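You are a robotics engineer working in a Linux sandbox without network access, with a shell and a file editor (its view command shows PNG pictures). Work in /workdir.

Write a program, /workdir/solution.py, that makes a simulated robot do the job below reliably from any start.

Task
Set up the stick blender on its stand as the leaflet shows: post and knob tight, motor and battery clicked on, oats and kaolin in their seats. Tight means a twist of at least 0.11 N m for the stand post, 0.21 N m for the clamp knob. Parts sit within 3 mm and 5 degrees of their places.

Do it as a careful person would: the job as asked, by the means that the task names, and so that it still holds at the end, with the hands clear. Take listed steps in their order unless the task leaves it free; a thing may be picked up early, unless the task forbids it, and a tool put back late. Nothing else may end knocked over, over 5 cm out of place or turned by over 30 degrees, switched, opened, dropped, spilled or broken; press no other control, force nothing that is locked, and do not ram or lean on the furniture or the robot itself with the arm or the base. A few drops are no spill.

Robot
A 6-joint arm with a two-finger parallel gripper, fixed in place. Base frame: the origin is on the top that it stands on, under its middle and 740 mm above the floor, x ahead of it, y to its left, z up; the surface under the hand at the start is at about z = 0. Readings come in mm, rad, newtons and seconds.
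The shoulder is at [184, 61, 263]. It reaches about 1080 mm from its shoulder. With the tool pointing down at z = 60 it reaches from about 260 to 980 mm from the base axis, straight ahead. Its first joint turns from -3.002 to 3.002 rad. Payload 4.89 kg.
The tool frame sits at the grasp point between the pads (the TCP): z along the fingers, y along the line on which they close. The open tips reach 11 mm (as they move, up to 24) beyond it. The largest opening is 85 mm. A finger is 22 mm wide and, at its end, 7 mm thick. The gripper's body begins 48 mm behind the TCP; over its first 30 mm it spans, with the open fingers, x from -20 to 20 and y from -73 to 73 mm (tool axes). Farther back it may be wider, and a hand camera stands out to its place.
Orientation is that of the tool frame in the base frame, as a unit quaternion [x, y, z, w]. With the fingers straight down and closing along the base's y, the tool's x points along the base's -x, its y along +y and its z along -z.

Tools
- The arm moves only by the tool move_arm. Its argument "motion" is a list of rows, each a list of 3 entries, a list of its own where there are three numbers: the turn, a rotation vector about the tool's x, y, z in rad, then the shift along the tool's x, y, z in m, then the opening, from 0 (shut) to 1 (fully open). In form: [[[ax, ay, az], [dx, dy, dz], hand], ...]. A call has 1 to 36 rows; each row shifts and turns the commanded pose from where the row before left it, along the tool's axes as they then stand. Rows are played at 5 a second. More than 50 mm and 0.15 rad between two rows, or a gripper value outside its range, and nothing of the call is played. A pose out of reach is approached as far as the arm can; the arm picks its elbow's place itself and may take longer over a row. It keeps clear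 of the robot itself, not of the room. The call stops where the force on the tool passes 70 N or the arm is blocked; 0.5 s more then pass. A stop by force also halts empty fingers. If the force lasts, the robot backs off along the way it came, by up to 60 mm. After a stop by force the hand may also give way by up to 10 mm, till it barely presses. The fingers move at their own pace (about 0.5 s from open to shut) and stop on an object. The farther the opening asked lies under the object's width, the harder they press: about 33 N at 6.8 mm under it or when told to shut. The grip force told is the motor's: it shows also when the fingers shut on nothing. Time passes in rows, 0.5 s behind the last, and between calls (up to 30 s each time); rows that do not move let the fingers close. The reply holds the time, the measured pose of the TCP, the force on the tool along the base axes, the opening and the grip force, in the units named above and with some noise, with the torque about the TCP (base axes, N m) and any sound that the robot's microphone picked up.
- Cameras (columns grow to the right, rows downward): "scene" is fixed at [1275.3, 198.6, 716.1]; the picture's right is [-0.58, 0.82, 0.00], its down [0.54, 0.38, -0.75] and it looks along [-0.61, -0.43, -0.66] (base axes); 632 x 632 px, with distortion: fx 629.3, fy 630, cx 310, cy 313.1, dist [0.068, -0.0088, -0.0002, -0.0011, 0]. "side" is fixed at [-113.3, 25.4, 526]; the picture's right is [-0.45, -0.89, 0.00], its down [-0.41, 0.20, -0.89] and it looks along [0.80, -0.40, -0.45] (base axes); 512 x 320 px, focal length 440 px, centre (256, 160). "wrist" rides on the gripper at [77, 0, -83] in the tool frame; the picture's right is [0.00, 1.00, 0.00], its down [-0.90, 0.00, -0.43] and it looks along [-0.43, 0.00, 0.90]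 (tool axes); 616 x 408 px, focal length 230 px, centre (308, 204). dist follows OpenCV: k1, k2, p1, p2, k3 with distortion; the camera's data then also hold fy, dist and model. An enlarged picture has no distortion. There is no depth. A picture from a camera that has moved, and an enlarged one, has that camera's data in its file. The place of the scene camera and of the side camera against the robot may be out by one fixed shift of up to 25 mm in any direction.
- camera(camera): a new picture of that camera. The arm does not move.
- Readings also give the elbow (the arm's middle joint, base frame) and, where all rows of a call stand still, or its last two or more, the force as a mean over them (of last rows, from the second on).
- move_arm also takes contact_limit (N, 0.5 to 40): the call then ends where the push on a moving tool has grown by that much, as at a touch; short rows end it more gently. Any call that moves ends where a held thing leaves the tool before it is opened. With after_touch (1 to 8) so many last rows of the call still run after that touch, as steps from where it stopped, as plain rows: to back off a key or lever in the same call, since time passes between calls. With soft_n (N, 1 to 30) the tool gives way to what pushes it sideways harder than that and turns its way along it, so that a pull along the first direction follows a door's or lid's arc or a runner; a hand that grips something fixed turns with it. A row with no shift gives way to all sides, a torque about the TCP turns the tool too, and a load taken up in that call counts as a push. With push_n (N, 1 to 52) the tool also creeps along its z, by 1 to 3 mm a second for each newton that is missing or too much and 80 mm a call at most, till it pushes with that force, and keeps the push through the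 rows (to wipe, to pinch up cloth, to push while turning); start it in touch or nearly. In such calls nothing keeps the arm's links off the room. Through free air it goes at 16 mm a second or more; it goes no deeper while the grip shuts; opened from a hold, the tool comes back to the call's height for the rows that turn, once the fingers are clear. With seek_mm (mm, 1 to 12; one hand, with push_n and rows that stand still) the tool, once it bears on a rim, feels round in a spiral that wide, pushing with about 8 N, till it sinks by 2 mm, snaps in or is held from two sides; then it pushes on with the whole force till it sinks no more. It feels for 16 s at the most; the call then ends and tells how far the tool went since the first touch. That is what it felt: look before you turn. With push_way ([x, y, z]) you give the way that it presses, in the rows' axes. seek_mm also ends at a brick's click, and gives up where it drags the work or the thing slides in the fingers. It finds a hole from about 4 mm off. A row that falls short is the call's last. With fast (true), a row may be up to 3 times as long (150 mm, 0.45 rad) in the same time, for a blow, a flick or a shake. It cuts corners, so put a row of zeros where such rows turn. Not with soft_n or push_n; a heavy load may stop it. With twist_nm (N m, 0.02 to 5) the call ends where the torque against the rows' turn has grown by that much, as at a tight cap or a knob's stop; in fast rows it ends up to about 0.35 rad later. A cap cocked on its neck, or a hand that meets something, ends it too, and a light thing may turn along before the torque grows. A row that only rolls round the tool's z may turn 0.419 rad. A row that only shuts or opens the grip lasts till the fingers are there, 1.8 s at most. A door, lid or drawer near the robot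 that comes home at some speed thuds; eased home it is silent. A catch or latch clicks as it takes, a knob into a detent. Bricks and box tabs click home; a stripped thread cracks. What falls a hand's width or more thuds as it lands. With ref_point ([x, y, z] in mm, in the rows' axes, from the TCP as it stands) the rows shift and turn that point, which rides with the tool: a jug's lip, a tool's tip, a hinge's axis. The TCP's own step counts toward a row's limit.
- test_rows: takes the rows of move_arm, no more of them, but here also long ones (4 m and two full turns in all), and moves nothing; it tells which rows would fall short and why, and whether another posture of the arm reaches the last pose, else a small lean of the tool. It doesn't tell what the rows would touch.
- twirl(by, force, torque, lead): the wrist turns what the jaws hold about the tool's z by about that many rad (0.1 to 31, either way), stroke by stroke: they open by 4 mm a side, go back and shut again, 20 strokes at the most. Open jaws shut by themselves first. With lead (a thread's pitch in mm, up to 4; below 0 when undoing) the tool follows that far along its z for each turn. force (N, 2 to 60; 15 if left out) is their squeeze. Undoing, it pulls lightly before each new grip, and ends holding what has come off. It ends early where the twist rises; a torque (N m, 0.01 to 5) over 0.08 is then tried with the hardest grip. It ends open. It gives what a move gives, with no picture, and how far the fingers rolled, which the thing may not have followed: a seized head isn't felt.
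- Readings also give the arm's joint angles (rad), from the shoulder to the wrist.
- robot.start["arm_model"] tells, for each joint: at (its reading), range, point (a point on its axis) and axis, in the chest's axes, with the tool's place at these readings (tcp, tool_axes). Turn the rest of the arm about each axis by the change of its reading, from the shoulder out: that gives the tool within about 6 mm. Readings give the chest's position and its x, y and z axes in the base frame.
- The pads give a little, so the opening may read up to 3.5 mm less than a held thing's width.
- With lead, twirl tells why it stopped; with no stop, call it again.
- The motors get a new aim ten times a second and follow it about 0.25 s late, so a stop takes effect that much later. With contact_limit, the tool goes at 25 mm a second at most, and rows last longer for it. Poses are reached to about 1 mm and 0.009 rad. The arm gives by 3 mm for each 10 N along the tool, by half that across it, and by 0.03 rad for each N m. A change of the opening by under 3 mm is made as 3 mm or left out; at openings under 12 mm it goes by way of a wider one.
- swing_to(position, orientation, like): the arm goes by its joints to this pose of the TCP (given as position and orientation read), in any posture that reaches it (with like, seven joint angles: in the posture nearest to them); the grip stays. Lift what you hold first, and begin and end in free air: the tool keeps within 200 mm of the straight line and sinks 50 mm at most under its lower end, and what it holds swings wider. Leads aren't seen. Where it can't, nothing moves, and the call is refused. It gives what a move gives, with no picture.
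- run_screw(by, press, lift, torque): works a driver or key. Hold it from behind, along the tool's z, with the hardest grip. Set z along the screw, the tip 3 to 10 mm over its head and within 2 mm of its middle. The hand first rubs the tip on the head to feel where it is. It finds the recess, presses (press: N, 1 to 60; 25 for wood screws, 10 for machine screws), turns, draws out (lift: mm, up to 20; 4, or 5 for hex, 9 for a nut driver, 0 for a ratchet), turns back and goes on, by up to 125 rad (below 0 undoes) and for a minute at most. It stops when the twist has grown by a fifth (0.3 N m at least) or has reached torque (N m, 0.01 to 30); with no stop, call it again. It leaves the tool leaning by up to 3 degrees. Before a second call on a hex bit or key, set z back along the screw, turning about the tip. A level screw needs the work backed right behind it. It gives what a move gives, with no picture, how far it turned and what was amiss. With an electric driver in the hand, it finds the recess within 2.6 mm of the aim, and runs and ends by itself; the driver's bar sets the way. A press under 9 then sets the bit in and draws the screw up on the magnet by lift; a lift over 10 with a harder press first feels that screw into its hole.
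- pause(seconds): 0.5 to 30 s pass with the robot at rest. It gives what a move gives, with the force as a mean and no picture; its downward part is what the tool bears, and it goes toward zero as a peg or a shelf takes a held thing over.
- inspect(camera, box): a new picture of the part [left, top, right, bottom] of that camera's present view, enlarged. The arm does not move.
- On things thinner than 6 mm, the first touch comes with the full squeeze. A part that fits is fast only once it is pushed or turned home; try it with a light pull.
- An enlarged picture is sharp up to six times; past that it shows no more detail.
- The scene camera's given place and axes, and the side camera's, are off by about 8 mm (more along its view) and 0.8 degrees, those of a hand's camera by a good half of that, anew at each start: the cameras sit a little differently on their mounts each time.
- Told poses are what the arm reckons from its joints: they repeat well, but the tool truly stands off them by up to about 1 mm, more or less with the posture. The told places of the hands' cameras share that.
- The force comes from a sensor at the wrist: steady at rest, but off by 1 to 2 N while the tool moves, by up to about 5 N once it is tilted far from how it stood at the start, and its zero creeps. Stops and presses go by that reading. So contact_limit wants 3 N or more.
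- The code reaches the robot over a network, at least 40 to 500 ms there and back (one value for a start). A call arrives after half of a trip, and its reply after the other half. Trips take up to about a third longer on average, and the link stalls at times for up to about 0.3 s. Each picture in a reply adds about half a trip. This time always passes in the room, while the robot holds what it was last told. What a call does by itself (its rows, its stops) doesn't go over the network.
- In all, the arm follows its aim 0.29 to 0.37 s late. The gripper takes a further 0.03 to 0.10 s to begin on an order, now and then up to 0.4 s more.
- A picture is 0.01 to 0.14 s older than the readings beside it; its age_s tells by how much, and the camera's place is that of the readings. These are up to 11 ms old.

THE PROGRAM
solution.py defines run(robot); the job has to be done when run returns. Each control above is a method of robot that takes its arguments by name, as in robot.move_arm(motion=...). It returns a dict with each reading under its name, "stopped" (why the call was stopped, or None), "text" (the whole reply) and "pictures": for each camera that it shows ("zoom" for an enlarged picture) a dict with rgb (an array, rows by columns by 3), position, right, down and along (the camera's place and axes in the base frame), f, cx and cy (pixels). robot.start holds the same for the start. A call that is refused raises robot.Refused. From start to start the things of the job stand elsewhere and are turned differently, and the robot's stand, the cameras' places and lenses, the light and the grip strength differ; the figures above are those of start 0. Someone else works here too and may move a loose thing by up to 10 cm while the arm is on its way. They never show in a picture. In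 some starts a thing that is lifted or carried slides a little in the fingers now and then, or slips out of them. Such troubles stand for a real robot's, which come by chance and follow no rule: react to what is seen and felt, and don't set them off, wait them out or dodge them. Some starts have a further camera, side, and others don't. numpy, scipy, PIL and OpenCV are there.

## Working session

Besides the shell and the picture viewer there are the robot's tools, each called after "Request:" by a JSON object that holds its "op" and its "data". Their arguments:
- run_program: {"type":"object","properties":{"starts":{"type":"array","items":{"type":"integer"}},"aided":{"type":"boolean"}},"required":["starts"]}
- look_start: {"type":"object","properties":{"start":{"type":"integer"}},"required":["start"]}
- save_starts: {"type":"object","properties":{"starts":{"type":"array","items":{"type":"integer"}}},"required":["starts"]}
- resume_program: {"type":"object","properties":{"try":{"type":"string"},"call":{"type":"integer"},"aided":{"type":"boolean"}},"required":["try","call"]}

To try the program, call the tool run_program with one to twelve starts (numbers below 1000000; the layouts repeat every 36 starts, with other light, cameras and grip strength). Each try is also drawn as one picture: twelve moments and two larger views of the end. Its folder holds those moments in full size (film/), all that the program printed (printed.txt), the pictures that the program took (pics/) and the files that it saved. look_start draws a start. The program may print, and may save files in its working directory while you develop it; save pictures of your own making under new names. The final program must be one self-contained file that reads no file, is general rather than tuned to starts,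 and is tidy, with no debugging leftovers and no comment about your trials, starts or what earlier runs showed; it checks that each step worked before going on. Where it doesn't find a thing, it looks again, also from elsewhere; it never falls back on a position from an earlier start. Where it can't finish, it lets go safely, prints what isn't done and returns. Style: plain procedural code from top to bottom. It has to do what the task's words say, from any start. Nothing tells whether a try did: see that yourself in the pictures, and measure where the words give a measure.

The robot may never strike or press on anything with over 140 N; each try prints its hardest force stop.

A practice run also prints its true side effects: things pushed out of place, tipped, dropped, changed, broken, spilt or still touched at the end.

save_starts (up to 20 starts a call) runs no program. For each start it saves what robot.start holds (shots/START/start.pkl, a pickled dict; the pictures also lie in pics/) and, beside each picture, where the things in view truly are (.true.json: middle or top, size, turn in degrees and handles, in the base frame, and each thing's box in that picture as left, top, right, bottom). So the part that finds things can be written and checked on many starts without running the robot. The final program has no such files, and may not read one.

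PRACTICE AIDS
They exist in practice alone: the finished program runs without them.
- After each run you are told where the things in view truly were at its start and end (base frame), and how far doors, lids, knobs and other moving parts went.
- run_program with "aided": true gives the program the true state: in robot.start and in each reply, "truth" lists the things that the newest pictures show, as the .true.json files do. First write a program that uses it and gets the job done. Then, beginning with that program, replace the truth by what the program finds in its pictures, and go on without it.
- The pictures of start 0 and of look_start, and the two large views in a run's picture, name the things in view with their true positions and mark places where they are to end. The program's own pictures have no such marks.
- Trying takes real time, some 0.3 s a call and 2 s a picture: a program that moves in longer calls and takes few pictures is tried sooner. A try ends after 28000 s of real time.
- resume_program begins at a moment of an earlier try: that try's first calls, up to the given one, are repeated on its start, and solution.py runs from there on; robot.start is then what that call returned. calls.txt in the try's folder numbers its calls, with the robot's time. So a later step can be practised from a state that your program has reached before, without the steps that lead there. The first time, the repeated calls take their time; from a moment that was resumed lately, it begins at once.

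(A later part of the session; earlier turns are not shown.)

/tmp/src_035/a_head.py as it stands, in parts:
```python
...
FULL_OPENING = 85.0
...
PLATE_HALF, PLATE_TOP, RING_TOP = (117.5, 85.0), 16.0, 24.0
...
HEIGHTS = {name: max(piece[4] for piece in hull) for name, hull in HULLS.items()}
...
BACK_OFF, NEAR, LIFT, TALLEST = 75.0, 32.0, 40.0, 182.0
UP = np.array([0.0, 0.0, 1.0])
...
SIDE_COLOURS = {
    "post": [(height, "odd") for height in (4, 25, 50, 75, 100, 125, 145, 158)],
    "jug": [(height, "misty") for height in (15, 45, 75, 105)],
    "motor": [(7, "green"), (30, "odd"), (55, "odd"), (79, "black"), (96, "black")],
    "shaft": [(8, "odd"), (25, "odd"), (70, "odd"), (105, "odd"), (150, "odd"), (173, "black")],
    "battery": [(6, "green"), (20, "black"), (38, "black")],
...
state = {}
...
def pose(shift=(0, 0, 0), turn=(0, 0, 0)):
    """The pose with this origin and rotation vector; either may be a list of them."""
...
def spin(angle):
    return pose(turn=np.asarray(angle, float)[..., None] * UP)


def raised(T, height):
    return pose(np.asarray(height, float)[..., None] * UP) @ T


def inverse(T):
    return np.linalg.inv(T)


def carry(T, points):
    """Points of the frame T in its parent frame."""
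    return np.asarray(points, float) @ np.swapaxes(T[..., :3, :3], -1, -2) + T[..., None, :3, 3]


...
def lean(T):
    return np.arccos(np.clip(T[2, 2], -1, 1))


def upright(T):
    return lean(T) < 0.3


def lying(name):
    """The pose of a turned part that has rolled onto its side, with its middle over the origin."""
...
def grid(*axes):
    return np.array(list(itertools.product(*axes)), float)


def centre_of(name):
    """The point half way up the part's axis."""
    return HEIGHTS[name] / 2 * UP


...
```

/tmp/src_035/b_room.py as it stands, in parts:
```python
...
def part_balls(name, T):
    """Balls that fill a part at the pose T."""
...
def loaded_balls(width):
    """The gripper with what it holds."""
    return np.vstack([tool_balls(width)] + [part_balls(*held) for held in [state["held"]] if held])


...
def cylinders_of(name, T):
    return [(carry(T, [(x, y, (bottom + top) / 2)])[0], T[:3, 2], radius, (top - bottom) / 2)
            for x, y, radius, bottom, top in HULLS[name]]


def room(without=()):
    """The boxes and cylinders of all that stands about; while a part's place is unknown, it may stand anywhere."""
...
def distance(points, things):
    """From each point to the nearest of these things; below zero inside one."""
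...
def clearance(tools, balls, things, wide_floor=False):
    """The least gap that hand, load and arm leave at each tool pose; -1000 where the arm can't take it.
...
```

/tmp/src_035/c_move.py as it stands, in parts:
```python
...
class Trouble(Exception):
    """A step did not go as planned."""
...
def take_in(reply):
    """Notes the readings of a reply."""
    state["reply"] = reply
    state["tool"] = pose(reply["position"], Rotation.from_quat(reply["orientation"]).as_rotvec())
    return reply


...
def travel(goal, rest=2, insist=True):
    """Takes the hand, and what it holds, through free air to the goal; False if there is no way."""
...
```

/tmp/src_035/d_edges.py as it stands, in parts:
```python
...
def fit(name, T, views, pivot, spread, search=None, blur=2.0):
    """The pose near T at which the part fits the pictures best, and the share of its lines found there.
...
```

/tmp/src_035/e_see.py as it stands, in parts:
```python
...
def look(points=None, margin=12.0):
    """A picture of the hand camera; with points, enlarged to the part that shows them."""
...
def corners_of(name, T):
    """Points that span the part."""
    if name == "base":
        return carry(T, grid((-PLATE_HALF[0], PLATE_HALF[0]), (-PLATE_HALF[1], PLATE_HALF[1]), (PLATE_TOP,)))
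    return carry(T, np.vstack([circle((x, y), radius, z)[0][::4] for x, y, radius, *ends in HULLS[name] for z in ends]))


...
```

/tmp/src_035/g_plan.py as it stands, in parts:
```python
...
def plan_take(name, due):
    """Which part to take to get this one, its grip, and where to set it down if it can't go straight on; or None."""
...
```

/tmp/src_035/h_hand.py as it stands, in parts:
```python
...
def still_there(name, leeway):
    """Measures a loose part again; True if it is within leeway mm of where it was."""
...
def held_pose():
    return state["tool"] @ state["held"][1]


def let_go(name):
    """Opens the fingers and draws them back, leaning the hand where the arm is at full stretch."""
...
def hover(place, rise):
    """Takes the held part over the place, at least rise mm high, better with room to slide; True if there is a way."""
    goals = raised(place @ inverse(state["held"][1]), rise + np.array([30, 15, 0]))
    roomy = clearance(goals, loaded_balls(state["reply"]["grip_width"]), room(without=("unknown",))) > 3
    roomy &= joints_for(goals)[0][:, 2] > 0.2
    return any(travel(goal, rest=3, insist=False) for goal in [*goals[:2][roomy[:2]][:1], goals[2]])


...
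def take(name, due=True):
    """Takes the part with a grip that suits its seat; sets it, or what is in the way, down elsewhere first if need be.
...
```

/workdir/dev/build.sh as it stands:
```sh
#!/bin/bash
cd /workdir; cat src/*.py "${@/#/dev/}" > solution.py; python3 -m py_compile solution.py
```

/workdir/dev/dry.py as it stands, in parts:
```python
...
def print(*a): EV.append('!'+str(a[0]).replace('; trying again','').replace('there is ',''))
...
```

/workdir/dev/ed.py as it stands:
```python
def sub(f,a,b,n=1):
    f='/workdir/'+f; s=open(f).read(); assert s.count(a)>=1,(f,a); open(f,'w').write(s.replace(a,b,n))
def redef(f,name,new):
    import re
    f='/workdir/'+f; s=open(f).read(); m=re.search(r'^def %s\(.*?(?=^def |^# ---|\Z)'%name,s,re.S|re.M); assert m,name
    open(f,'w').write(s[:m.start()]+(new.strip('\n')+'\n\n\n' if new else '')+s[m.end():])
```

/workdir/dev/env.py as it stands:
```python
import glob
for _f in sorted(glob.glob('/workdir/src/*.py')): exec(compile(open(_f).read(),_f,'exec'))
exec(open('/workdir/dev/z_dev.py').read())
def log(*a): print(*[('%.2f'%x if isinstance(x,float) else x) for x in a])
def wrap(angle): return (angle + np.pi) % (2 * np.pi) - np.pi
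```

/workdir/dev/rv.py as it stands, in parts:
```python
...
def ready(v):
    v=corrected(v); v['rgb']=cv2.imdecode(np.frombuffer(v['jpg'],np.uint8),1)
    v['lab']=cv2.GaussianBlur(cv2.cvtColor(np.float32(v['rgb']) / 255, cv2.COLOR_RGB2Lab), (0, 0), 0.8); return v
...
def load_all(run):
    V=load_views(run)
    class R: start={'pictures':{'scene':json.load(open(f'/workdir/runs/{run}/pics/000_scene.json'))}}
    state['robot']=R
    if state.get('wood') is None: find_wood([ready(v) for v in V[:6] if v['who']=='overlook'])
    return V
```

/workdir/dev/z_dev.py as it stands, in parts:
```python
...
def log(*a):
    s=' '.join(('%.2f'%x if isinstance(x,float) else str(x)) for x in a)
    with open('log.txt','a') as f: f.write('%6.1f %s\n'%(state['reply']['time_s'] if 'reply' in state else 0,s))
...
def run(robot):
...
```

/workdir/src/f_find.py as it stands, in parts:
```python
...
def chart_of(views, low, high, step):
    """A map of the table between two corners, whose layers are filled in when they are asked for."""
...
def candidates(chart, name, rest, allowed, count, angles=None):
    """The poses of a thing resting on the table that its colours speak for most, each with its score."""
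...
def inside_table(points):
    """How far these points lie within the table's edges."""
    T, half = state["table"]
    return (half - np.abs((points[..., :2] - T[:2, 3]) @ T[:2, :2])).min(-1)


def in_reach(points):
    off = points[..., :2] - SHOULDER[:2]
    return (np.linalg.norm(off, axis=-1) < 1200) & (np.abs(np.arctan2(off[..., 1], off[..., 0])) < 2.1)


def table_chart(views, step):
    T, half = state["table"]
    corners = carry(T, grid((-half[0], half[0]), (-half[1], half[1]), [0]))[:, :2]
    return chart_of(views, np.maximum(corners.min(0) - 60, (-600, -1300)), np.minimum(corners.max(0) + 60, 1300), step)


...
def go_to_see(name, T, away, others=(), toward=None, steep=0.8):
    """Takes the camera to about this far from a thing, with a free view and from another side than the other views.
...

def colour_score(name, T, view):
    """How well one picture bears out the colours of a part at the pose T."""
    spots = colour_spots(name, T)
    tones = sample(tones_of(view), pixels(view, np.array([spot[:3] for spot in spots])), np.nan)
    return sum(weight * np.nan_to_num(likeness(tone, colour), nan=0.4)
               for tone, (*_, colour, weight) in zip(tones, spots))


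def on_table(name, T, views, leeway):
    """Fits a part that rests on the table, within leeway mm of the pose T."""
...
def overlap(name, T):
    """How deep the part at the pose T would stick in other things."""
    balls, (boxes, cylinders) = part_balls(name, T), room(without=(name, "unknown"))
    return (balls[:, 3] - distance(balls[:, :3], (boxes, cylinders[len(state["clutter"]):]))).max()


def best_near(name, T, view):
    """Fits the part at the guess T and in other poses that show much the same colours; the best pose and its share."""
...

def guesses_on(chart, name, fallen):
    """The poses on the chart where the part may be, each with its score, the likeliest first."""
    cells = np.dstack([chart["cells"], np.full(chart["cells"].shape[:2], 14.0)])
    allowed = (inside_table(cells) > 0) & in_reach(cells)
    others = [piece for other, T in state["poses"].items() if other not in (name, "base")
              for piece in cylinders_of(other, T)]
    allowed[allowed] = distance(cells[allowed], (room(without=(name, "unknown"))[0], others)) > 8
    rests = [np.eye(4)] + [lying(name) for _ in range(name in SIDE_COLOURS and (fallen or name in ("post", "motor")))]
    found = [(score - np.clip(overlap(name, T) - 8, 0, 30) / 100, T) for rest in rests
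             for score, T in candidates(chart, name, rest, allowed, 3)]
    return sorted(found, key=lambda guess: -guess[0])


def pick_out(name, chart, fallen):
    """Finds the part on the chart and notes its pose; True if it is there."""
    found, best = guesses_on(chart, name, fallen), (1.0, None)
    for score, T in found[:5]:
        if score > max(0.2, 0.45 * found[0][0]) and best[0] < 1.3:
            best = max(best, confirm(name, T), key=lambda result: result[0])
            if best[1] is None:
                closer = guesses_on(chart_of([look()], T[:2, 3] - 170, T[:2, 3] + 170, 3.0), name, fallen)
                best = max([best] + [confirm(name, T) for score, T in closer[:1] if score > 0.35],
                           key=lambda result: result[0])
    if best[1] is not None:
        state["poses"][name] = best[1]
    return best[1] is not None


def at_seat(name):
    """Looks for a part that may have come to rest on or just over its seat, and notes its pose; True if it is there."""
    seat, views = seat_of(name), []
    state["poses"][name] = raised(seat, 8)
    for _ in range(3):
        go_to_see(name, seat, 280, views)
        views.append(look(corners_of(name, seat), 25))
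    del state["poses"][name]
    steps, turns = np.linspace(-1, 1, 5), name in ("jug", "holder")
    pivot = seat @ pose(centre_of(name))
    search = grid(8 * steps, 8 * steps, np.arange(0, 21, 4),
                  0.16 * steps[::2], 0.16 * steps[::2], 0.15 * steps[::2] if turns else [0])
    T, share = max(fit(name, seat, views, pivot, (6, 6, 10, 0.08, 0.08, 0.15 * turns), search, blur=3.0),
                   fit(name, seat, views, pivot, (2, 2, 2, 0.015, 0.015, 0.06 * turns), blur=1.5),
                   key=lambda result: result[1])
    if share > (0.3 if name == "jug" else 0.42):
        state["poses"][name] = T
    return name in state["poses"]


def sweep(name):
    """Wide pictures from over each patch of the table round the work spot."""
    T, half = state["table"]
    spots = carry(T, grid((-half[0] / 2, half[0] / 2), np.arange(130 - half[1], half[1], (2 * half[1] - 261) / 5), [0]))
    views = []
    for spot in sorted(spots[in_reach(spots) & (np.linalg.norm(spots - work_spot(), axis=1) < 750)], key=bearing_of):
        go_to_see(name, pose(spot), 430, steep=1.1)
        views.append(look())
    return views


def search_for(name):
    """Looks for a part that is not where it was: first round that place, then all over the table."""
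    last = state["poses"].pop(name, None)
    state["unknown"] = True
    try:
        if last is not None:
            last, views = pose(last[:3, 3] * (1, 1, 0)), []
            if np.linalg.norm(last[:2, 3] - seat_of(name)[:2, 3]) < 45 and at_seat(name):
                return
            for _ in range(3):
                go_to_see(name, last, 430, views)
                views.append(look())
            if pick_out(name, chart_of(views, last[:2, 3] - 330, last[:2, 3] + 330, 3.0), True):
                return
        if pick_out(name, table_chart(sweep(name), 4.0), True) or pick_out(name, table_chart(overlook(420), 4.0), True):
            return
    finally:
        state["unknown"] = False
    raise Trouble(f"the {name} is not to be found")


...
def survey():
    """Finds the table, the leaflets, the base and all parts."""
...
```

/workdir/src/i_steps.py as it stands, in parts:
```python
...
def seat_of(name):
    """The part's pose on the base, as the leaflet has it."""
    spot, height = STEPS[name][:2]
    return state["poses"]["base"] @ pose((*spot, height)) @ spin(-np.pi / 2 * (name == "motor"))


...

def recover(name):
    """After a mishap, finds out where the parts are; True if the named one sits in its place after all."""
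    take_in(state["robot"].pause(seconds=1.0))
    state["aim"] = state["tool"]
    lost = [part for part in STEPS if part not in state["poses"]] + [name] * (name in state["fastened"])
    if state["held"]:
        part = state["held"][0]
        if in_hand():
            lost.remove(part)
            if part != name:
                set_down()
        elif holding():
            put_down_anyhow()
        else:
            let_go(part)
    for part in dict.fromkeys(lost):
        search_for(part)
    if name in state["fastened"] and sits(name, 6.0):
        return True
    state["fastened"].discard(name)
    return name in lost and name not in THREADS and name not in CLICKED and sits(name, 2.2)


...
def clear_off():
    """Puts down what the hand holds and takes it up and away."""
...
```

View /tmp/o.png

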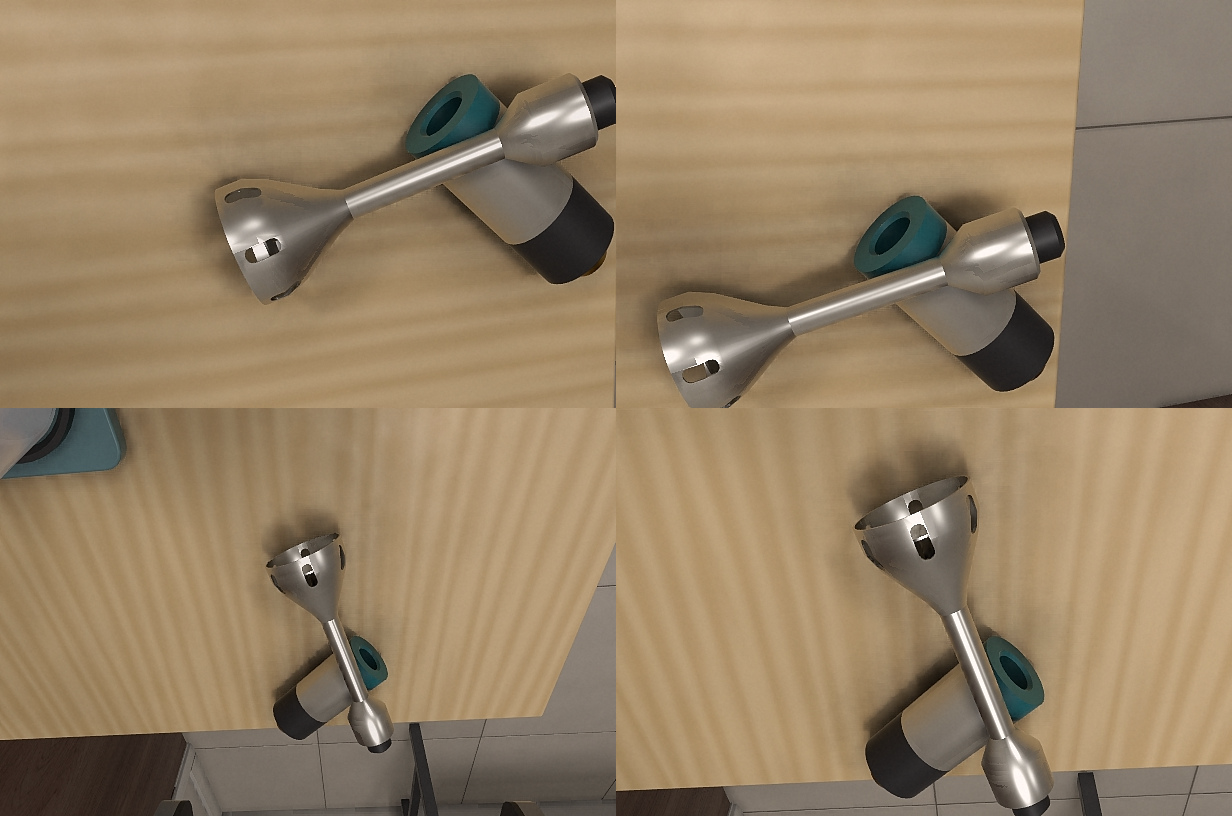

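```bash
cd /workdir; cp -r src /tmp/src_037; cat > /tmp/t.py <<'EOF'
exec(open('/workdir/dev/rv.py').read())
import time
V=load_all('037_start224')
state['poses']=dict(V[92]['poses']); state['unknown']=True
print(list(state['poses']))
views=[ready(V[k]) for k in(92,93,94)]
last=np.array([863,-148.])
chart=chart_of(views,last-330,last+330,3.0)
def show(found):
    for s,T in found: print(round(float(s),2),'up' if upright(T) else 'ly',carry(T,[(0,0,150)])[0].round(),round(np.degrees(np.arctan2(T[1,2],T[0,2]))),round(overlap('shaft',T)),round(float(inside_table(T[:3,3]))))
show(guesses_on(chart,'shaft',True))
print('free'); cells=chart['cells']
show(candidates(chart,'shaft',lying('shaft'),inside_table(cells)>0,4))
print('raised'); show(candidates(chart,'shaft',raised(lying('shaft'),20),inside_table(cells)>0,4))
def propped(name,T,views):
    middle = pose(carry(T, [centre_of(name)])[0]) @ spin(np.arctan2(T[1, 2], T[0, 2]))
    search = grid(range(-96, 97, 8), range(-20, 21, 5), (0, 8, 16), [0], [0], np.linspace(-0.2, 0.2, 7))
    results = []
    for turn, pitch in grid((0, np.pi), np.linspace(-0.45, 0.45, 7)):
        guess = middle @ spin(turn) @ pose(turn=(0, pitch, 0)) @ inverse(middle) @ T
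        guess = raised(guess, -corners_of(name, guess)[:, 2].min())
        results.append(fit(name, guess, views, middle, (30, 10, 10, 0, 0.08, 0.1), search, blur=4.0))
    print([round(r[1],2) for r in results])
    return max(results, key=lambda result: result[1])
vs=[ready(V[k]) for k in(134,152,224)]
for at,yaw in(((1058,-31),15),((1065.9,-38.15),-165),((947,-62),195),((1050,-27),15),((1030,-60),25)):
    T=pose((*at,0),(0,0,np.radians(yaw)))@lying('shaft'); t=time.time()
    U,s=propped('shaft',T,vs); print(at,yaw,round(s,2),carry(U,[(0,0,90)])[0].round(1),round(np.degrees(lean(U)),1),round(colour_score('shaft',U,vs[0]),2),round(overlap('shaft',U),1),round(time.time()-t,1))
state['poses']['shaft']=U; state['unknown']=False
pickle.dump(U,open('/tmp/U.pkl','wb'))
p=plan_take('shaft',True); print(p and (p[0],(state['poses'][p[0]]@p[1]).round(2),p[2] is not None))
EOF
python3 /tmp/t.py
```

```text
['base', 'lid', 'knob', 'oats', 'kaolin', 'motor', 'holder', 'battery', 'post', 'jug']
0.46 up [878. 152. 150.] 0 -202 0
0.44 ly [758. 149.  18.] 180 -193 3
0.43 ly [905. 149.  18.] 0 -189 3
0.43 up [1124.  149.  150.] 0 -169 3
0.42 ly [857. 149.  18.] 0 -217 3
0.41 up [ 746. -427.  150.] 0 4 220
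free
0.44 ly [758. 149.  18.] 180 -193 3
0.43 ly [ 701. -454.   18.] 0 20 193
0.43 ly [905. 149.  18.] 0 -189 3
0.42 ly [857. 149.  18.] 0 -217 3
raised
0.47 ly [ 707. -463.   38.] 0 18 184
0.45 ly [ 647. -463.   38.] 180 20 184
0.43 ly [ 824. -463.   38.] 180 21 153
0.42 ly [1040.  -40.   38.] 15 20 231
[np.float64(0.32), np.float64(0.74), np.float64(0.73), np.float64(0.33), np.float64(0.3), np.float64(0.27), np.float64(0.3), np.float64(0.27), np.float64(0.33), np.float64(0.33), np.float64(0.33), np.float64(0.32), np.float64(0.31), np.float64(0.3)]
(1058, -31) 15 0.74 [1002.8  -50.6   47. ] 76.8 0.66 3.0 44.4
[np.float64(0.27), np.float64(0.27), np.float64(0.25), np.float64(0.26), np.float64(0.24), np.float64(0.23), np.float64(0.24), np.float64(0.23), np.float64(0.22), np.float64(0.27), np.float64(0.27), np.float64(0.27), np.float64(0.27), np.float64(0.3)]
(1065.9, -38.15) -165 0.3 [1056.5  -37.    52.6] 118.8 0.19 -12.9 47.6
[np.float64(0.29), np.float64(0.29), np.float64(0.32), np.float64(0.33), np.float64(0.3), np.float64(0.3), np.float64(0.31), np.float64(0.32), np.float64(0.74), np.float64(0.39), np.float64(0.35), np.float64(0.32), np.float64(0.26), np.float64(0.28)]
(947, -62) 195 0.74 [1002.8  -50.6   47. ] 76.8 0.66 3.0 65.3
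[np.float64(0.33), np.float64(0.74), np.float64(0.41), np.float64(0.32), np.float64(0.29), np.float64(0.26), np.float64(0.31), np.float64(0.29), np.float64(0.31), np.float64(0.31), np.float64(0.34), np.float64(0.31), np.float64(0.31), np.float64(0.29)]
(1050, -27) 15 0.74 [1002.8  -50.6   47. ] 76.8 0.66 3.0 63.5
[np.float64(0.35), np.float64(0.74), np.float64(0.44), np.float64(0.33), np.float64(0.31), np.float64(0.27), np.float64(0.31), np.float64(0.27), np.float64(0.3), np.float64(0.32), np.float64(0.34), np.float64(0.31), np.float64(0.33), np.float64(0.29)]
(1030, -60) 25 0.74 [1002.8  -50.6   47. ] 76.8 0.66 3.0 46.4
('shaft', array([[   0.84,    0.31,    0.45, 1058.26],
       [   0.28,   -0.95,    0.15,  -32.33],
       [   0.47,   -0.  ,   -0.88,   60.68],
       [   0.  ,    0.  ,    0.  ,    1.  ]]), True)
```

```bash
cd /workdir; sed -n '/^def edge_strength/,/^def visible_lines/p;/^def edge_scores/,/^def nearest/p' src/d_edges.py | head -70; cat > /tmp/t.py <<'EOF'
exec(open('/workdir/dev/rv.py').read())
import time,cProfile,pstats
V=load_all('037_start224')
state['poses']=dict(V[92]['poses']); state['unknown']=True
def propped(name,T,views):
    middle = pose(carry(T, [centre_of(name)])[0]) @ spin(np.arctan2(T[1, 2], T[0, 2]))
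    search = grid(range(-80, 81, 10), range(-24, 25, 6), (0, 14), [0], np.linspace(-0.45, 0.45, 7), np.linspace(-0.24, 0.24, 7))
    results = []
    for turn in (0, np.pi):
        guess = middle @ spin(turn) @ inverse(middle) @ T
        moved = middle @ pose(search[:, :3] * (1, 1, 0), search[:, 3:]) @ inverse(middle) @ guess
        rows = search - np.outer(carry(moved, corners_of(name, np.eye(4)))[..., 2].min(1), (0, 0, 1, 0, 0, 0))
        results.append(fit(name, guess, views, middle, (40, 12, 25, 0, 0.25, 0.12), rows, blur=5.0))
    print([round(float(r[1]),2) for r in results],end=' ')
    return max(results, key=lambda result: result[1])
vs=[ready(V[k]) for k in(134,152,224)]
for at,yaw in(((1058,-31),15),((1065.9,-38.15),-165),((947,-62),195),((1050,-27),15),((1030,-60),25),((1040,-40),15),((1075,-20),7),((1020,-60),22)):
    T=pose((*at,0),(0,0,np.radians(yaw)))@lying('shaft'); t=time.time()
    U,s=propped('shaft',T,vs); print(at,yaw,round(s,2),carry(U,[(0,0,90)])[0].round(1),round(np.degrees(lean(U)),1),round(colour_score('shaft',U,vs[0]),2),round(overlap('shaft',U),1),round(time.time()-t,1))
cProfile.run("propped('shaft',T,vs)",'/tmp/prof'); pstats.Stats('/tmp/prof').sort_stats('cumtime').print_stats(10)
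EOF
python3 /tmp/t.py | cut -c1-150; uptime
```

```text
def edge_scores(view, points, tangents, poses, blur):
    """How well the picture bears out the lines at each of many poses, with a leeway of blur mm."""
    placed = carry(poses, points)
    sigma = max(0.5 * blur * zoom_at(view, placed[len(poses) // 2]), 0.7)
    smooth = cv2.GaussianBlur(view["lab"], (0, 0), sigma)
    uv = pixels(view, placed)
    across = normals(view, placed, tangents @ np.swapaxes(poses[:, :3, :3], 1, 2))
    slope = np.linalg.norm(sample(smooth, uv + sigma * across) - sample(smooth, uv - sigma * across), axis=-1)
    return (in_picture(view, uv, sigma + 2) * slope / (slope + 6.0)).sum(1)


def visible_lines(name, T, view):
    points, tangents = lines_of(name, carry(inverse(T), [view["at"]])[0])
    placed = carry(T, points)
    keep = in_picture(view, pixels(view, placed)) & ~hidden(view, placed, name)
    return points[keep], tangents[keep]


def jug_turned(T, views):
    """The jug's pose T, turned about its axis to where spout and handle fit best."""
    turns = np.arange(-0.3, 0.301, 0.01)
    score = -15 * turns ** 2
    for view in views:
        points, tangents = visible_lines("jug", T, view)
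        outer = np.hypot(points[:, 0], points[:, 1]) > JUG_RIM + 4
        if outer.sum() > 20:
            score += edge_scores(view, points[outer], tangents[outer], T @ spin(turns), 1.2)
    return T @ spin(turns[score.argmax()])


def fit(name, T, views, pivot, spread, search=None, blur=2.0):
    """The pose near T at which the part fits the pictures best, and the share of its lines found there.

    The pose may shift and turn in the frame pivot by about spread (x, y, z and the three turns).
    search lists such changes to be tried first.
    """
    spread = np.asarray(spread, float)
    free = spread > 0
    part = inverse(pivot) @ T

    def placed(change):
        return pivot @ pose(change[..., :3], change[..., 3:]) @ part

    def misfit(values, matches):
        trial = np.zeros(6)
        trial[free] = values
        T = placed(trial)
        gaps = [((pixels(view, carry(T, points)) - uv) * across).sum(1) * clear
                for view, points, uv, across, clear in matches]
        return np.concatenate(gaps + [np.repeat(0.08 * values / spread[free], 12)])

    starts = [(np.zeros(6), min(blur, 1.2) if search is not None else blur)]
    if search is not None:
        score = np.zeros(len(search))
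        for view in views:
            points, tangents = visible_lines(name, T, view)
            thin = max(1, len(points) // 160)
            if len(points) > 10:
                score += thin * edge_scores(view, points[::thin], tangents[::thin], placed(search), blur)
        marks = carry(placed(search), SPANS[name] * np.array([(0, 0, 0), (0, 0, 1), (0.5, 0, 0)]))
        for _ in range(3):
            best = score.argmax()
            starts.append((search[best].copy(), blur))
            score[np.linalg.norm(marks - marks[best], axis=2).max(1) < 2.2 * blur] = -1
    results = [(0.0, 0.0, T)]
    for change, leeway in starts:
        for reach in (1.5 * leeway, leeway, 1.2, 0.8):
            matches = []
            for view in views:
                points, tangents = visible_lines(name, placed(change), view)
[0.74, 0.33] (1058, -31) 15 0.74 [1002.8  -50.6   47. ] 76.8 0.66 3.0 15.0
[0.25, 0.31] (1065.9, -38.15) -165 0.31 [1052.8  -36.2   56.5] 120.0 0.17 -15.2 13.4
[0.34, 0.74] (947, -62) 195 0.74 [1002.8  -50.6   47. ] 76.8 0.66 3.0 14.7
[0.74, 0.31] (1050, -27) 15 0.74 [1002.8  -50.6   47. ] 76.8 0.66 3.0 15.8
[0.74, 0.33] (1030, -60) 25 0.74 [1002.8  -50.6   47. ] 76.8 0.66 3.0 11.3
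[0.74, 0.34] (1040, -40) 15 0.74 [1002.8  -50.6   47. ] 76.8 0.66 3.0 11.8
[0.74, 0.32] (1075, -20) 7 0.74 [1002.8  -50.6   47. ] 76.8 0.66 3.0 14.0
[0.74, 0.33] (1020, -60) 22 0.74 [1002.8  -50.6   47. ] 76.8 0.66 3.0 12.0
[0.74, 0.33] Sat Dec 26 02:37:31 2026    /tmp/prof

         406822 function calls (406631 primitive calls) in 14.256 seconds

   Ordered by: cumulative time
   List reduced from 315 to 10 due to restriction <10>

   ncalls  tottime  percall  cumtime  percall filename:lineno(function)
        1    0.000    0.000   14.256   14.256 {built-in method builtins.exec}
        1    0.000    0.000   14.256   14.256 <string>:1(<module>)
        1    0.024    0.024   14.256   14.256 /tmp/t.py:5(propped)
        2    0.045    0.022   14.050    7.025 /workdir/src/d_edges.py:193(fit)
        6    0.534    0.089   10.192    1.699 /workdir/src/d_edges.py:163(edge_scores)
     3873    5.409    0.001    5.409    0.001 /workdir/src/d_edges.py:117(pixels)
      102    0.474    0.005    5.033    0.049 /workdir/src/d_edges.py:134(normals)
      102    0.012    0.000    2.271    0.022 /workdir/src/d_edges.py:174(visible_lines)
     9292    1.762    0.000    1.762    0.000 {method 'reduce' of 'numpy.ufunc' objects}
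      102    0.043    0.000    1.470    0.014 /workdir/src/e_see.py:59(hidden)


 02:37:31 up 18:22,  0 users,  load average: 1.12, 0.92, 1.26
```

```bash
cd /workdir; sed -n '/^def cylinders_of/,/^def distance/p' src/b_room.py | head -70; grep -n "def room" -A22 src/b_room.py | head -40; cat dev/y_reseat.py; sed -n '/^def route/,$p' src/c_move.py
```

```text
def cylinders_of(name, T):
    return [(carry(T, [(x, y, (bottom + top) / 2)])[0], T[:3, 2], radius, (top - bottom) / 2)
            for x, y, radius, bottom, top in HULLS[name]]


def room(without=()):
    """The boxes and cylinders of all that stands about; while a part's place is unknown, it may stand anywhere."""
    boxes = [box(pose((30, -25, 60)), (300, 400, 90)), box(pose((-85, -160, 500)), (50, 50, 1000))] + state["fixtures"]
    if state["unknown"] and "unknown" not in without:
        boxes.append(box(pose(), (4000, 4000, 2 * TALLEST)))
    cylinders = list(state["clutter"])
    for name, T in state["poses"].items():
        if name == "base" and name not in without:
            boxes.append(box(T @ pose((0, 0, RING_TOP / 2)), (2 * PLATE_HALF[0], 2 * PLATE_HALF[1], RING_TOP)))
        elif name not in without:
            cylinders += cylinders_of(name, T)
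    return boxes, cylinders


def distance(points, things):
99:def room(without=()):
100-    """The boxes and cylinders of all that stands about; while a part's place is unknown, it may stand anywhere."""
101-    boxes = [box(pose((30, -25, 60)), (300, 400, 90)), box(pose((-85, -160, 500)), (50, 50, 1000))] + state["fixtures"]
102-    if state["unknown"] and "unknown" not in without:
103-        boxes.append(box(pose(), (4000, 4000, 2 * TALLEST)))
104-    cylinders = list(state["clutter"])
105-    for name, T in state["poses"].items():
106-        if name == "base" and name not in without:
107-            boxes.append(box(T @ pose((0, 0, RING_TOP / 2)), (2 * PLATE_HALF[0], 2 * PLATE_HALF[1], RING_TOP)))
108-        elif name not in without:
109-            cylinders += cylinders_of(name, T)
110-    return boxes, cylinders
111-
112-
113-def distance(points, things):
114-    """From each point to the nearest of these things; below zero inside one."""
115-    flat = points.reshape(-1, 3).astype(np.float32)
116-    nearest = np.full(len(flat), 1e4, np.float32)
117-    boxes, cylinders = things
118-    for T, half in boxes:
119-        out = np.abs(flat @ np.float32(T[:3, :3].T) + np.float32(T[:3, 3])) - np.float32(half)
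120-        deepest = np.maximum(np.maximum(out[:, 0], out[:, 1]), out[:, 2])
121-        out = np.maximum(out, 0)

_put_on=put_on
def put_on(name, slack):
    _put_on(name, slack)
    if name not in state['fastened'] and name not in state.setdefault('again',set()):
        state['again'].add(name)
        if name in ('shaft','lid','holder') or int(state['reply']['time_s'])%2: raise Trouble(f'FORCED reseat {name}')
def route(start, goal, balls, things):
    """A way through free air from start to goal, over the top of all that may have been moved; or None."""
    ends = clearance(np.array([start, goal]), balls, things)
    height = TALLEST + max((T[2, 3] - carry(T, balls[:, :3])[:, 2] + balls[:, 3]).max() for T in (start, goal))
    best, best_margin = None, -1e9
    for ways, enough in ((plain_ways(start, goal, height), 0), (detours(start, goal, height + 20, balls, things), -15)):
        for way in ways if best_margin < -15 else ():
            whole = np.concatenate([[start], way])
            if np.abs(np.diff(joints_for(whole)[0], axis=0)).max() > 0.6:
                continue
            thirds = [(2 * whole[:-1] + whole[1:]) / 3, (whole[:-1] + 2 * whole[1:]) / 3, whole[1:]]
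            dense = np.stack(thirds, 1).reshape(-1, 4, 4)
            dense[:, :3, :3] = Rotation.from_matrix(dense[:, :3, :3]).as_matrix()
            gaps = clearance(dense, balls, things)
            gone, left = (np.linalg.norm(dense[:, :3, 3] - T[:3, 3], axis=1) for T in (start, goal))
            least = np.minimum(ends[0] + 0.1 * np.maximum(gone, 90), ends[1] + 0.1 * np.maximum(left, 90))
            least = np.minimum(least - 11, 6)
            wanted = np.minimum(np.minimum(ends[0] - 2 + 0.3 * gone, ends[1] - 2 + 0.3 * left), 42)
            between = np.min([np.linalg.norm(dense[:, :2, 3] - T[:2, 3], axis=1) for T in (start, goal)], 0) > 60
            low = (carry(dense[between], balls[:, :3])[..., 2] - balls[:, 3] < TALLEST).any()
            margin = min((gaps - wanted).min(), 0) - 6 * low
            if (gaps >= np.maximum(least, -200)).all() and margin > best_margin:
                best, best_margin = way, margin
            if best_margin >= enough:
                break
    return best


def travel(goal, rest=2, insist=True):
    """Takes the hand, and what it holds, through free air to the goal; False if there is no way."""
    state["aim"] = state["tool"]
    way = route(state["tool"], goal, loaded_balls(state["reply"]["grip_width"]), room(without=("unknown",)))
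    if way is None and insist:
        raise Trouble("there is no free way for the arm")
    if way is not None and not follow(way, rest):
        raise Trouble("the arm was stopped on its way")
    return way is not None
```

```bash
cd /workdir; cat > /tmp/e1.py <<'EOF'
exec(open('/workdir/dev/ed.py').read())
F='src/f_find.py'
sub(F,'''def colour_score(name, T, view):''','''def three_views(name, T, away, margin=None):
    """Pictures of a thing at the pose T from three sides; with a margin, enlarged to it."""
    views = []
    for _ in range(3):
        go_to_see(name, T, away, views)
        views.append(look() if margin is None else look(corners_of(name, T), margin))
    return views


def colour_score(name, T, view):''')
redef(F,'confirm','''def propped(name, T, views):
    """Fits a long part that lies near the pose T with an end up on another thing; the best pose and its share."""
    middle = pose(carry(T, [centre_of(name)])[0]) @ spin(np.arctan2(T[1, 2], T[0, 2]))
    steps, results = np.linspace(-1, 1, 7), []
    for turn, floor in grid((0, np.pi), (0, PLATE_TOP)):
        guess = middle @ spin(turn) @ inverse(middle) @ T
        search = grid(range(-80, 81, 10), range(-24, 25, 6), [0], [0], 0.45 * steps, 0.24 * steps)
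        tilted = middle @ pose(turn=search[:, 3:]) @ inverse(middle) @ guess
        search[:, 2] = floor - carry(tilted, corners_of(name, np.eye(4)))[..., 2].min(1)
        results.append(fit(name, guess, views, middle, (40, 12, 25, 0, 0.25, 0.12), search, blur=5.0))
    return max(results, key=lambda result: result[1])


def confirm(name, guess):
    """Looks closely at a place where the part seems to be; gives how sure that is, and its pose."""
    long = not upright(guess) and HEIGHTS[name] > 100
    go_to_see(name, guess, 340)
    view = look(corners_of(name, guess), 75 if name == "jug" or long else 35)
    T, share = best_near(name, guess, view)
    if long:
        view = look(corners_of(name, T), 20)
        T, share = on_table(name, T, [view], 6)
    colours = colour_score(name, T, view)
    if long and name != "jug" and colours > 0.25 and (0.3 < share < 0.6 or guess[2, 3] > lying(name)[2, 3] + 1):
        views = three_views(name, guess, 340, 75)
        aslant, found = propped(name, guess, views)
        if found > max(share, 0.52):
            T, share, colours = aslant, found, max(colour_score(name, aslant, view) for view in views)
    return min(share / (0.3 if name == "jug" else 0.42), colours / 0.3) - max(overlap(name, T) - 8, 0) / 15, T
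''')
redef(F,'guesses_on','''def guesses_on(chart, name, fallen):
    """The poses on the chart where the part may be, each with its score, the likeliest first.

    A part that has fallen may lie on its side, and on the base or on another part.
    """
    cells = np.dstack([chart["cells"], np.full(chart["cells"].shape[:2], 14.0)])
    allowed = (inside_table(cells) > 0) & in_reach(cells)
    allowed[allowed] = distance(cells[allowed], (room(without=("base", "unknown"))[0], [])) > 8
    boxes, cylinders = room(without=(name, "unknown"))
    bare = allowed.copy()
    bare[allowed] = distance(cells[allowed], (boxes, cylinders[len(state["clutter"]):])) > 8
    rests = [np.eye(4)] + [lying(name) for _ in range(name in SIDE_COLOURS and (fallen or name in ("post", "motor")))]
    found = [guess for rest in rests for guess in candidates(chart, name, rest, bare, 3)]
    for rest in rests if fallen else ():
        found += candidates(chart, name, raised(rest, PLATE_TOP), allowed & ~bare, 2)
    found = [(score - np.clip(overlap(name, T) - 8, 0, 30) / 100, T) for score, T in found]
    return sorted(found, key=lambda guess: -guess[0])
''')
sub(F,'''    seat, views = seat_of(name), []
    state["poses"][name] = raised(seat, 8)
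    for _ in range(3):
        go_to_see(name, seat, 280, views)
        views.append(look(corners_of(name, seat), 25))
''','''    seat = seat_of(name)
    state["poses"][name] = raised(seat, 8)
    views = three_views(name, seat, 280, 25)
''')
sub(F,'''def search_for(name):''','''def look_round(name, spot):
    """Looks for the part on the table round this spot and notes its pose; True if it is there."""
    views = three_views(name, pose(spot * (1, 1, 0)), 430)
    return pick_out(name, chart_of(views, spot[:2] - 330, spot[:2] + 330, 3.0), True)


def search_for(name):''')
sub(F,'''            last, views = pose(last[:3, 3] * (1, 1, 0)), []
            if np.linalg.norm(last[:2, 3] - seat_of(name)[:2, 3]) < 45 and at_seat(name):
                return
            for _ in range(3):
                go_to_see(name, last, 430, views)
                views.append(look())
            if pick_out(name, chart_of(views, last[:2, 3] - 330, last[:2, 3] + 330, 3.0), True):
                return
''','''            spot = last[:3, 3]
            if np.linalg.norm(spot[:2] - seat_of(name)[:2, 3]) < 45 and at_seat(name) or look_round(name, spot):
                return
''')
sub('src/i_steps.py','''        views = []
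        for _ in range(3):
            go_to_see("base", base, 430, views)
            views.append(look())
''','''        views = three_views("base", base, 430)
''')
sub('src/i_steps.py','''def recover(name):''','''def check_beside(name):
    """Measures the loose parts that the named one has come to rest against, for it may have knocked them."""
    balls = part_balls(name, state["poses"][name])
    for other in [part for part in state["poses"] if part not in (name, "base", *state["done"])]:
        T = state["poses"][other]
        if (distance(balls[:, :3], ([], cylinders_of(other, T))) - balls[:, 3]).min() < 20:
            go_to_see(other, T, 340)
            if not still_there(other, 12):
                look_round(other, T[:3, 3])


def recover(name):''')
sub('src/i_steps.py','''        search_for(part)
    if name in state["fastened"] and''','''        search_for(part)
        check_beside(part)
    if name in state["fastened"] and''')
EOF
python3 /tmp/e1.py; dev/build.sh z_dev.py; awk 'length>120' src/*.py
cat > /tmp/t.py <<'EOF'
exec(open('/workdir/dev/rv.py').read())
import time
V=load_all('037_start224')
state['poses']=dict(V[92]['poses']); state['unknown']=True
def show(found):
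    for s,T in found: print('  ',round(float(s),2),'up' if upright(T) else 'ly',carry(T,[(0,0,150)])[0].round(),round(np.degrees(np.arctan2(T[1,2],T[0,2]))),round(overlap('shaft',T)),round(float(inside_table(T[:3,3]))))
last=np.array([863,-148.])
print('near'); show(guesses_on(chart_of([ready(V[k]) for k in(92,93,94)],last-330,last+330,3.0),'shaft',True))
for a,b,who in((670,705,'sweep'),(760,795,'overlook'),(848,880,'sweep')):
    vs=[ready(v) for v in V if a<v['t']<b and v['who']==who]; print(who,len(vs)); show(guesses_on(table_chart(vs,4.0),'shaft',True))
vs=[ready(V[k]) for k in(134,152,224)]
for at,yaw in(((1040,-40),15),((1075,-20),7)):
    T=pose((*at,16),(0,0,np.radians(yaw)))@lying('shaft'); t=time.time()
    U,s=propped('shaft',T,vs); print(at,yaw,round(s,2),carry(U,[(0,0,90)])[0].round(1),round(time.time()-t,1))
import resource; print(resource.getrusage(0).ru_maxrss//1024)
EOF
python3 /tmp/t.py
```

```text
near
   0.5 up [ 644. -211.  166.] 0 8 363
   0.46 up [878. 152. 150.] 0 -202 0
   0.44 ly [758. 149.  18.] 180 -193 3
   0.43 ly [905. 149.  18.] 0 -189 3
   0.43 up [1124.  149.  150.] 0 -169 3
   0.42 ly [857. 149.  18.] 0 -217 3
   0.41 up [ 746. -427.  150.] 0 4 220
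   0.27 ly [1043.  -40.   34.] 15 22 229
   0.26 up [ 797. -196.  166.] 0 28 330
   0.22 ly [ 635. -235.   34.] -98 24 239
sweep 10
   0.49 up [950. -55. 150.] 0 -18 177
   0.48 up [ 190. -159.  150.] 0 13 311
   0.45 up [ 750. -275.  166.] 0 11 372
   0.44 up [650. -67. 150.] 0 6 219
   0.4 ly [ 842. -175.   34.] -128 3 194
   0.35 ly [406. -75.  18.] 172 14 247
   0.34 up [1006.  -43.  166.] 0 27 121
   0.3 ly [1034.  -51.   34.] 7 28 223
   0.29 ly [1058.  -31.   18.] 22 21 207
   0.27 ly [906. -75.  18.] -165 26 76
overlook 6
   0.46 up [1062.  -27.  150.] 0 6 65
   0.41 up [ 558. -595.  150.] 0 3 52
   0.36 ly [ 842. -179.   34.] -128 5 194
   0.35 up [  -2. -239.  150.] 0 13 120
   0.34 up [1042.  -31.  166.] 0 22 85
   0.34 ly [1050.  -27.   18.] 22 14 215
   0.3 ly [386. -79.  18.] 172 14 251
   0.27 ly [1026.  -47.   34.] 15 29 238
   0.21 up [ 482. -267.  166.] 0 34 380
   0.21 ly [906. -87.  18.] -158 25 83
sweep 10
   0.55 up [ 650. -255.  166.] 0 8 392
   0.53 up [ -74. -311.  150.] 0 -46 48
   0.47 up [926. -75. 150.] 0 -45 201
   0.38 up [ 646. -119.  166.] 0 28 271
   0.38 up [1050.  -35.  150.] 0 19 77
   0.37 ly [1046.  -27.   18.] 22 15 219
   0.35 ly [386. -83.  18.] 172 14 255
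   0.34 ly [1026.  -47.   34.] 15 29 238
   0.28 ly [942. -63.  18.] -165 19 40
   0.2 ly [1090.  -87.   34.] -128 22 -54
(1040, -40) 15 0.74 [1002.8  -50.6   47. ] 19.7
(1075, -20) 7 0.74 [1002.8  -50.6   47. ] 18.9
454
```

```bash
cd /workdir; cat > /tmp/e1.py <<'EOF'
exec(open('/workdir/dev/ed.py').read())
F='src/f_find.py'
sub(F,'''    found = [guess for rest in rests for guess in candidates(chart, name, rest, bare, 3)]
    for rest in rests if fallen else ():
        found += candidates(chart, name, raised(rest, PLATE_TOP), allowed & ~bare, 2)
    found = [(score - np.clip(overlap(name, T) - 8, 0, 30) / 100, T) for score, T in found]
''','''    found = [(score - np.clip(overlap(name, T) - 8, 0, 30) / 100, T) for rest in rests
             for score, T in candidates(chart, name, rest, bare, 3)]
    for rest in rests[HEIGHTS[name] > 100:] if fallen else ():
        found += candidates(chart, name, raised(rest, PLATE_TOP), allowed & ~bare, 2)
''')
sub(F,'''    for score, T in found[:5]:''','''    for score, T in found[:8 if fallen else 5]:''')
EOF
python3 /tmp/e1.py; dev/build.sh z_dev.py; sed -i '/^vs=\[ready(V\[k\])/,$d' /tmp/t.py; python3 /tmp/t.py
```

```text
near
   0.46 up [878. 152. 150.] 0 -202 0
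   0.44 ly [758. 149.  18.] 180 -193 3
   0.43 ly [905. 149.  18.] 0 -189 3
   0.43 up [1124.  149.  150.] 0 -169 3
   0.42 ly [857. 149.  18.] 0 -217 3
   0.41 up [ 746. -427.  150.] 0 4 220
   0.41 ly [1043.  -40.   34.] 15 22 229
   0.38 ly [ 635. -235.   34.] -98 24 239
sweep 10
   0.5 ly [1034.  -51.   34.] 7 28 223
   0.49 up [950. -55. 150.] 0 -18 177
   0.48 up [ 190. -159.  150.] 0 13 311
   0.44 up [650. -67. 150.] 0 6 219
   0.4 ly [ 842. -175.   34.] -128 3 194
   0.35 ly [406. -75.  18.] 172 14 247
   0.29 ly [1058.  -31.   18.] 22 21 207
   0.27 ly [906. -75.  18.] -165 26 76
overlook 6
   0.48 ly [1026.  -47.   34.] 15 29 238
   0.46 up [1062.  -27.  150.] 0 6 65
   0.41 up [ 558. -595.  150.] 0 3 52
   0.36 ly [ 842. -179.   34.] -128 5 194
   0.35 up [  -2. -239.  150.] 0 13 120
   0.34 ly [1050.  -27.   18.] 22 14 215
   0.3 ly [386. -79.  18.] 172 14 251
   0.21 ly [906. -87.  18.] -158 25 83
sweep 10
   0.55 ly [1026.  -47.   34.] 15 29 238
   0.53 up [ -74. -311.  150.] 0 -46 48
   0.47 up [926. -75. 150.] 0 -45 201
   0.38 up [1050.  -35.  150.] 0 19 77
   0.37 ly [1046.  -27.   18.] 22 15 219
   0.35 ly [386. -83.  18.] 172 14 255
   0.33 ly [1090.  -87.   34.] -128 22 -54
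   0.28 ly [942. -63.  18.] -165 19 40
```

```bash
cd /workdir; cat > dev/y_drop.py <<'EOF'
# experiment: let parts fall onto the base or other parts; find and fetch them again
def run(robot):
    state.clear()
    state.update(robot=robot, poses={}, done=[], fastened=set(), fixtures=[], leaflets=[], clutter=[], held=None, unknown=True,
                 seat=np.zeros(6), told_shift=np.zeros(6), opening=FULL_OPENING)
    take_in(robot.start); state["aim"] = state["tool"]
    survey()
    rng=np.random.default_rng(int(abs(state['poses']['base'][0,3])))
    g=globals(); sd=g['set_down']
    for name in ['shaft','post']+list(rng.permutation(['knob','battery','oats','holder','lid','motor','kaolin']))[:4]:
        name=str(name)
        def drop(preferred=None):
            if state['held'][0]!=name: return sd(preferred)
            g['set_down']=sd
            hover(preferred,LIFT)
            B=state['poses']['base']
            for _ in range(12):
                target=carry(B,[(rng.uniform(-115,115),rng.uniform(-85,85),0)])[0]
                c=carry(held_pose(),[centre_of(name)])[0]; low=corners_of(name,held_pose())[:,2].min()
                goal=pose((*(target-c)[:2],rng.uniform(110,170)-low))@state['tool']
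                if min(carry(inverse(L),[target])[0][1] for L in state['leaflets'])<-110 and clearance(goal[None],loaded_balls(50),room())[0]>20 and travel(goal,insist=False): break
            log('## DROP',name,target); let_go(name); del state['poses'][name]; state['poses'][name]=pose(target); raise Trouble('dropped')
        g['set_down']=drop
        try: take(name,due=False)
        except Trouble as t:
            if str(t)!='dropped': log('## RESULT',name,'not taken',t)
        g['set_down']=sd
        for k in range(2):
            try:
                if state['held']: recover(name)
                elif k==0 or name not in state['poses']: search_for(name); check_beside(name)
                T=state['poses'][name]
                log('## FOUND',name,carry(T,[centre_of(name)])[0],float(np.degrees(lean(T))),'truth',state['truth'].get(name))
                take(name,due=False); log('## RESULT',name,'ok',state['truth'].get(name)); break
            except Trouble as t:
                log('## RESULT',name,'FAILED',t,state['truth'].get(name))
                if 'not to be found' in str(t): break
        if name not in state['poses'] and name in state['truth']:
            t=state['truth'][name]; state['clutter'].append((np.r_[t[:2],30.],UP,40.,30.))
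    clear_off()
EOF
dev/build.sh y_drop.py z_dev.py
```

```text
(no output)
```

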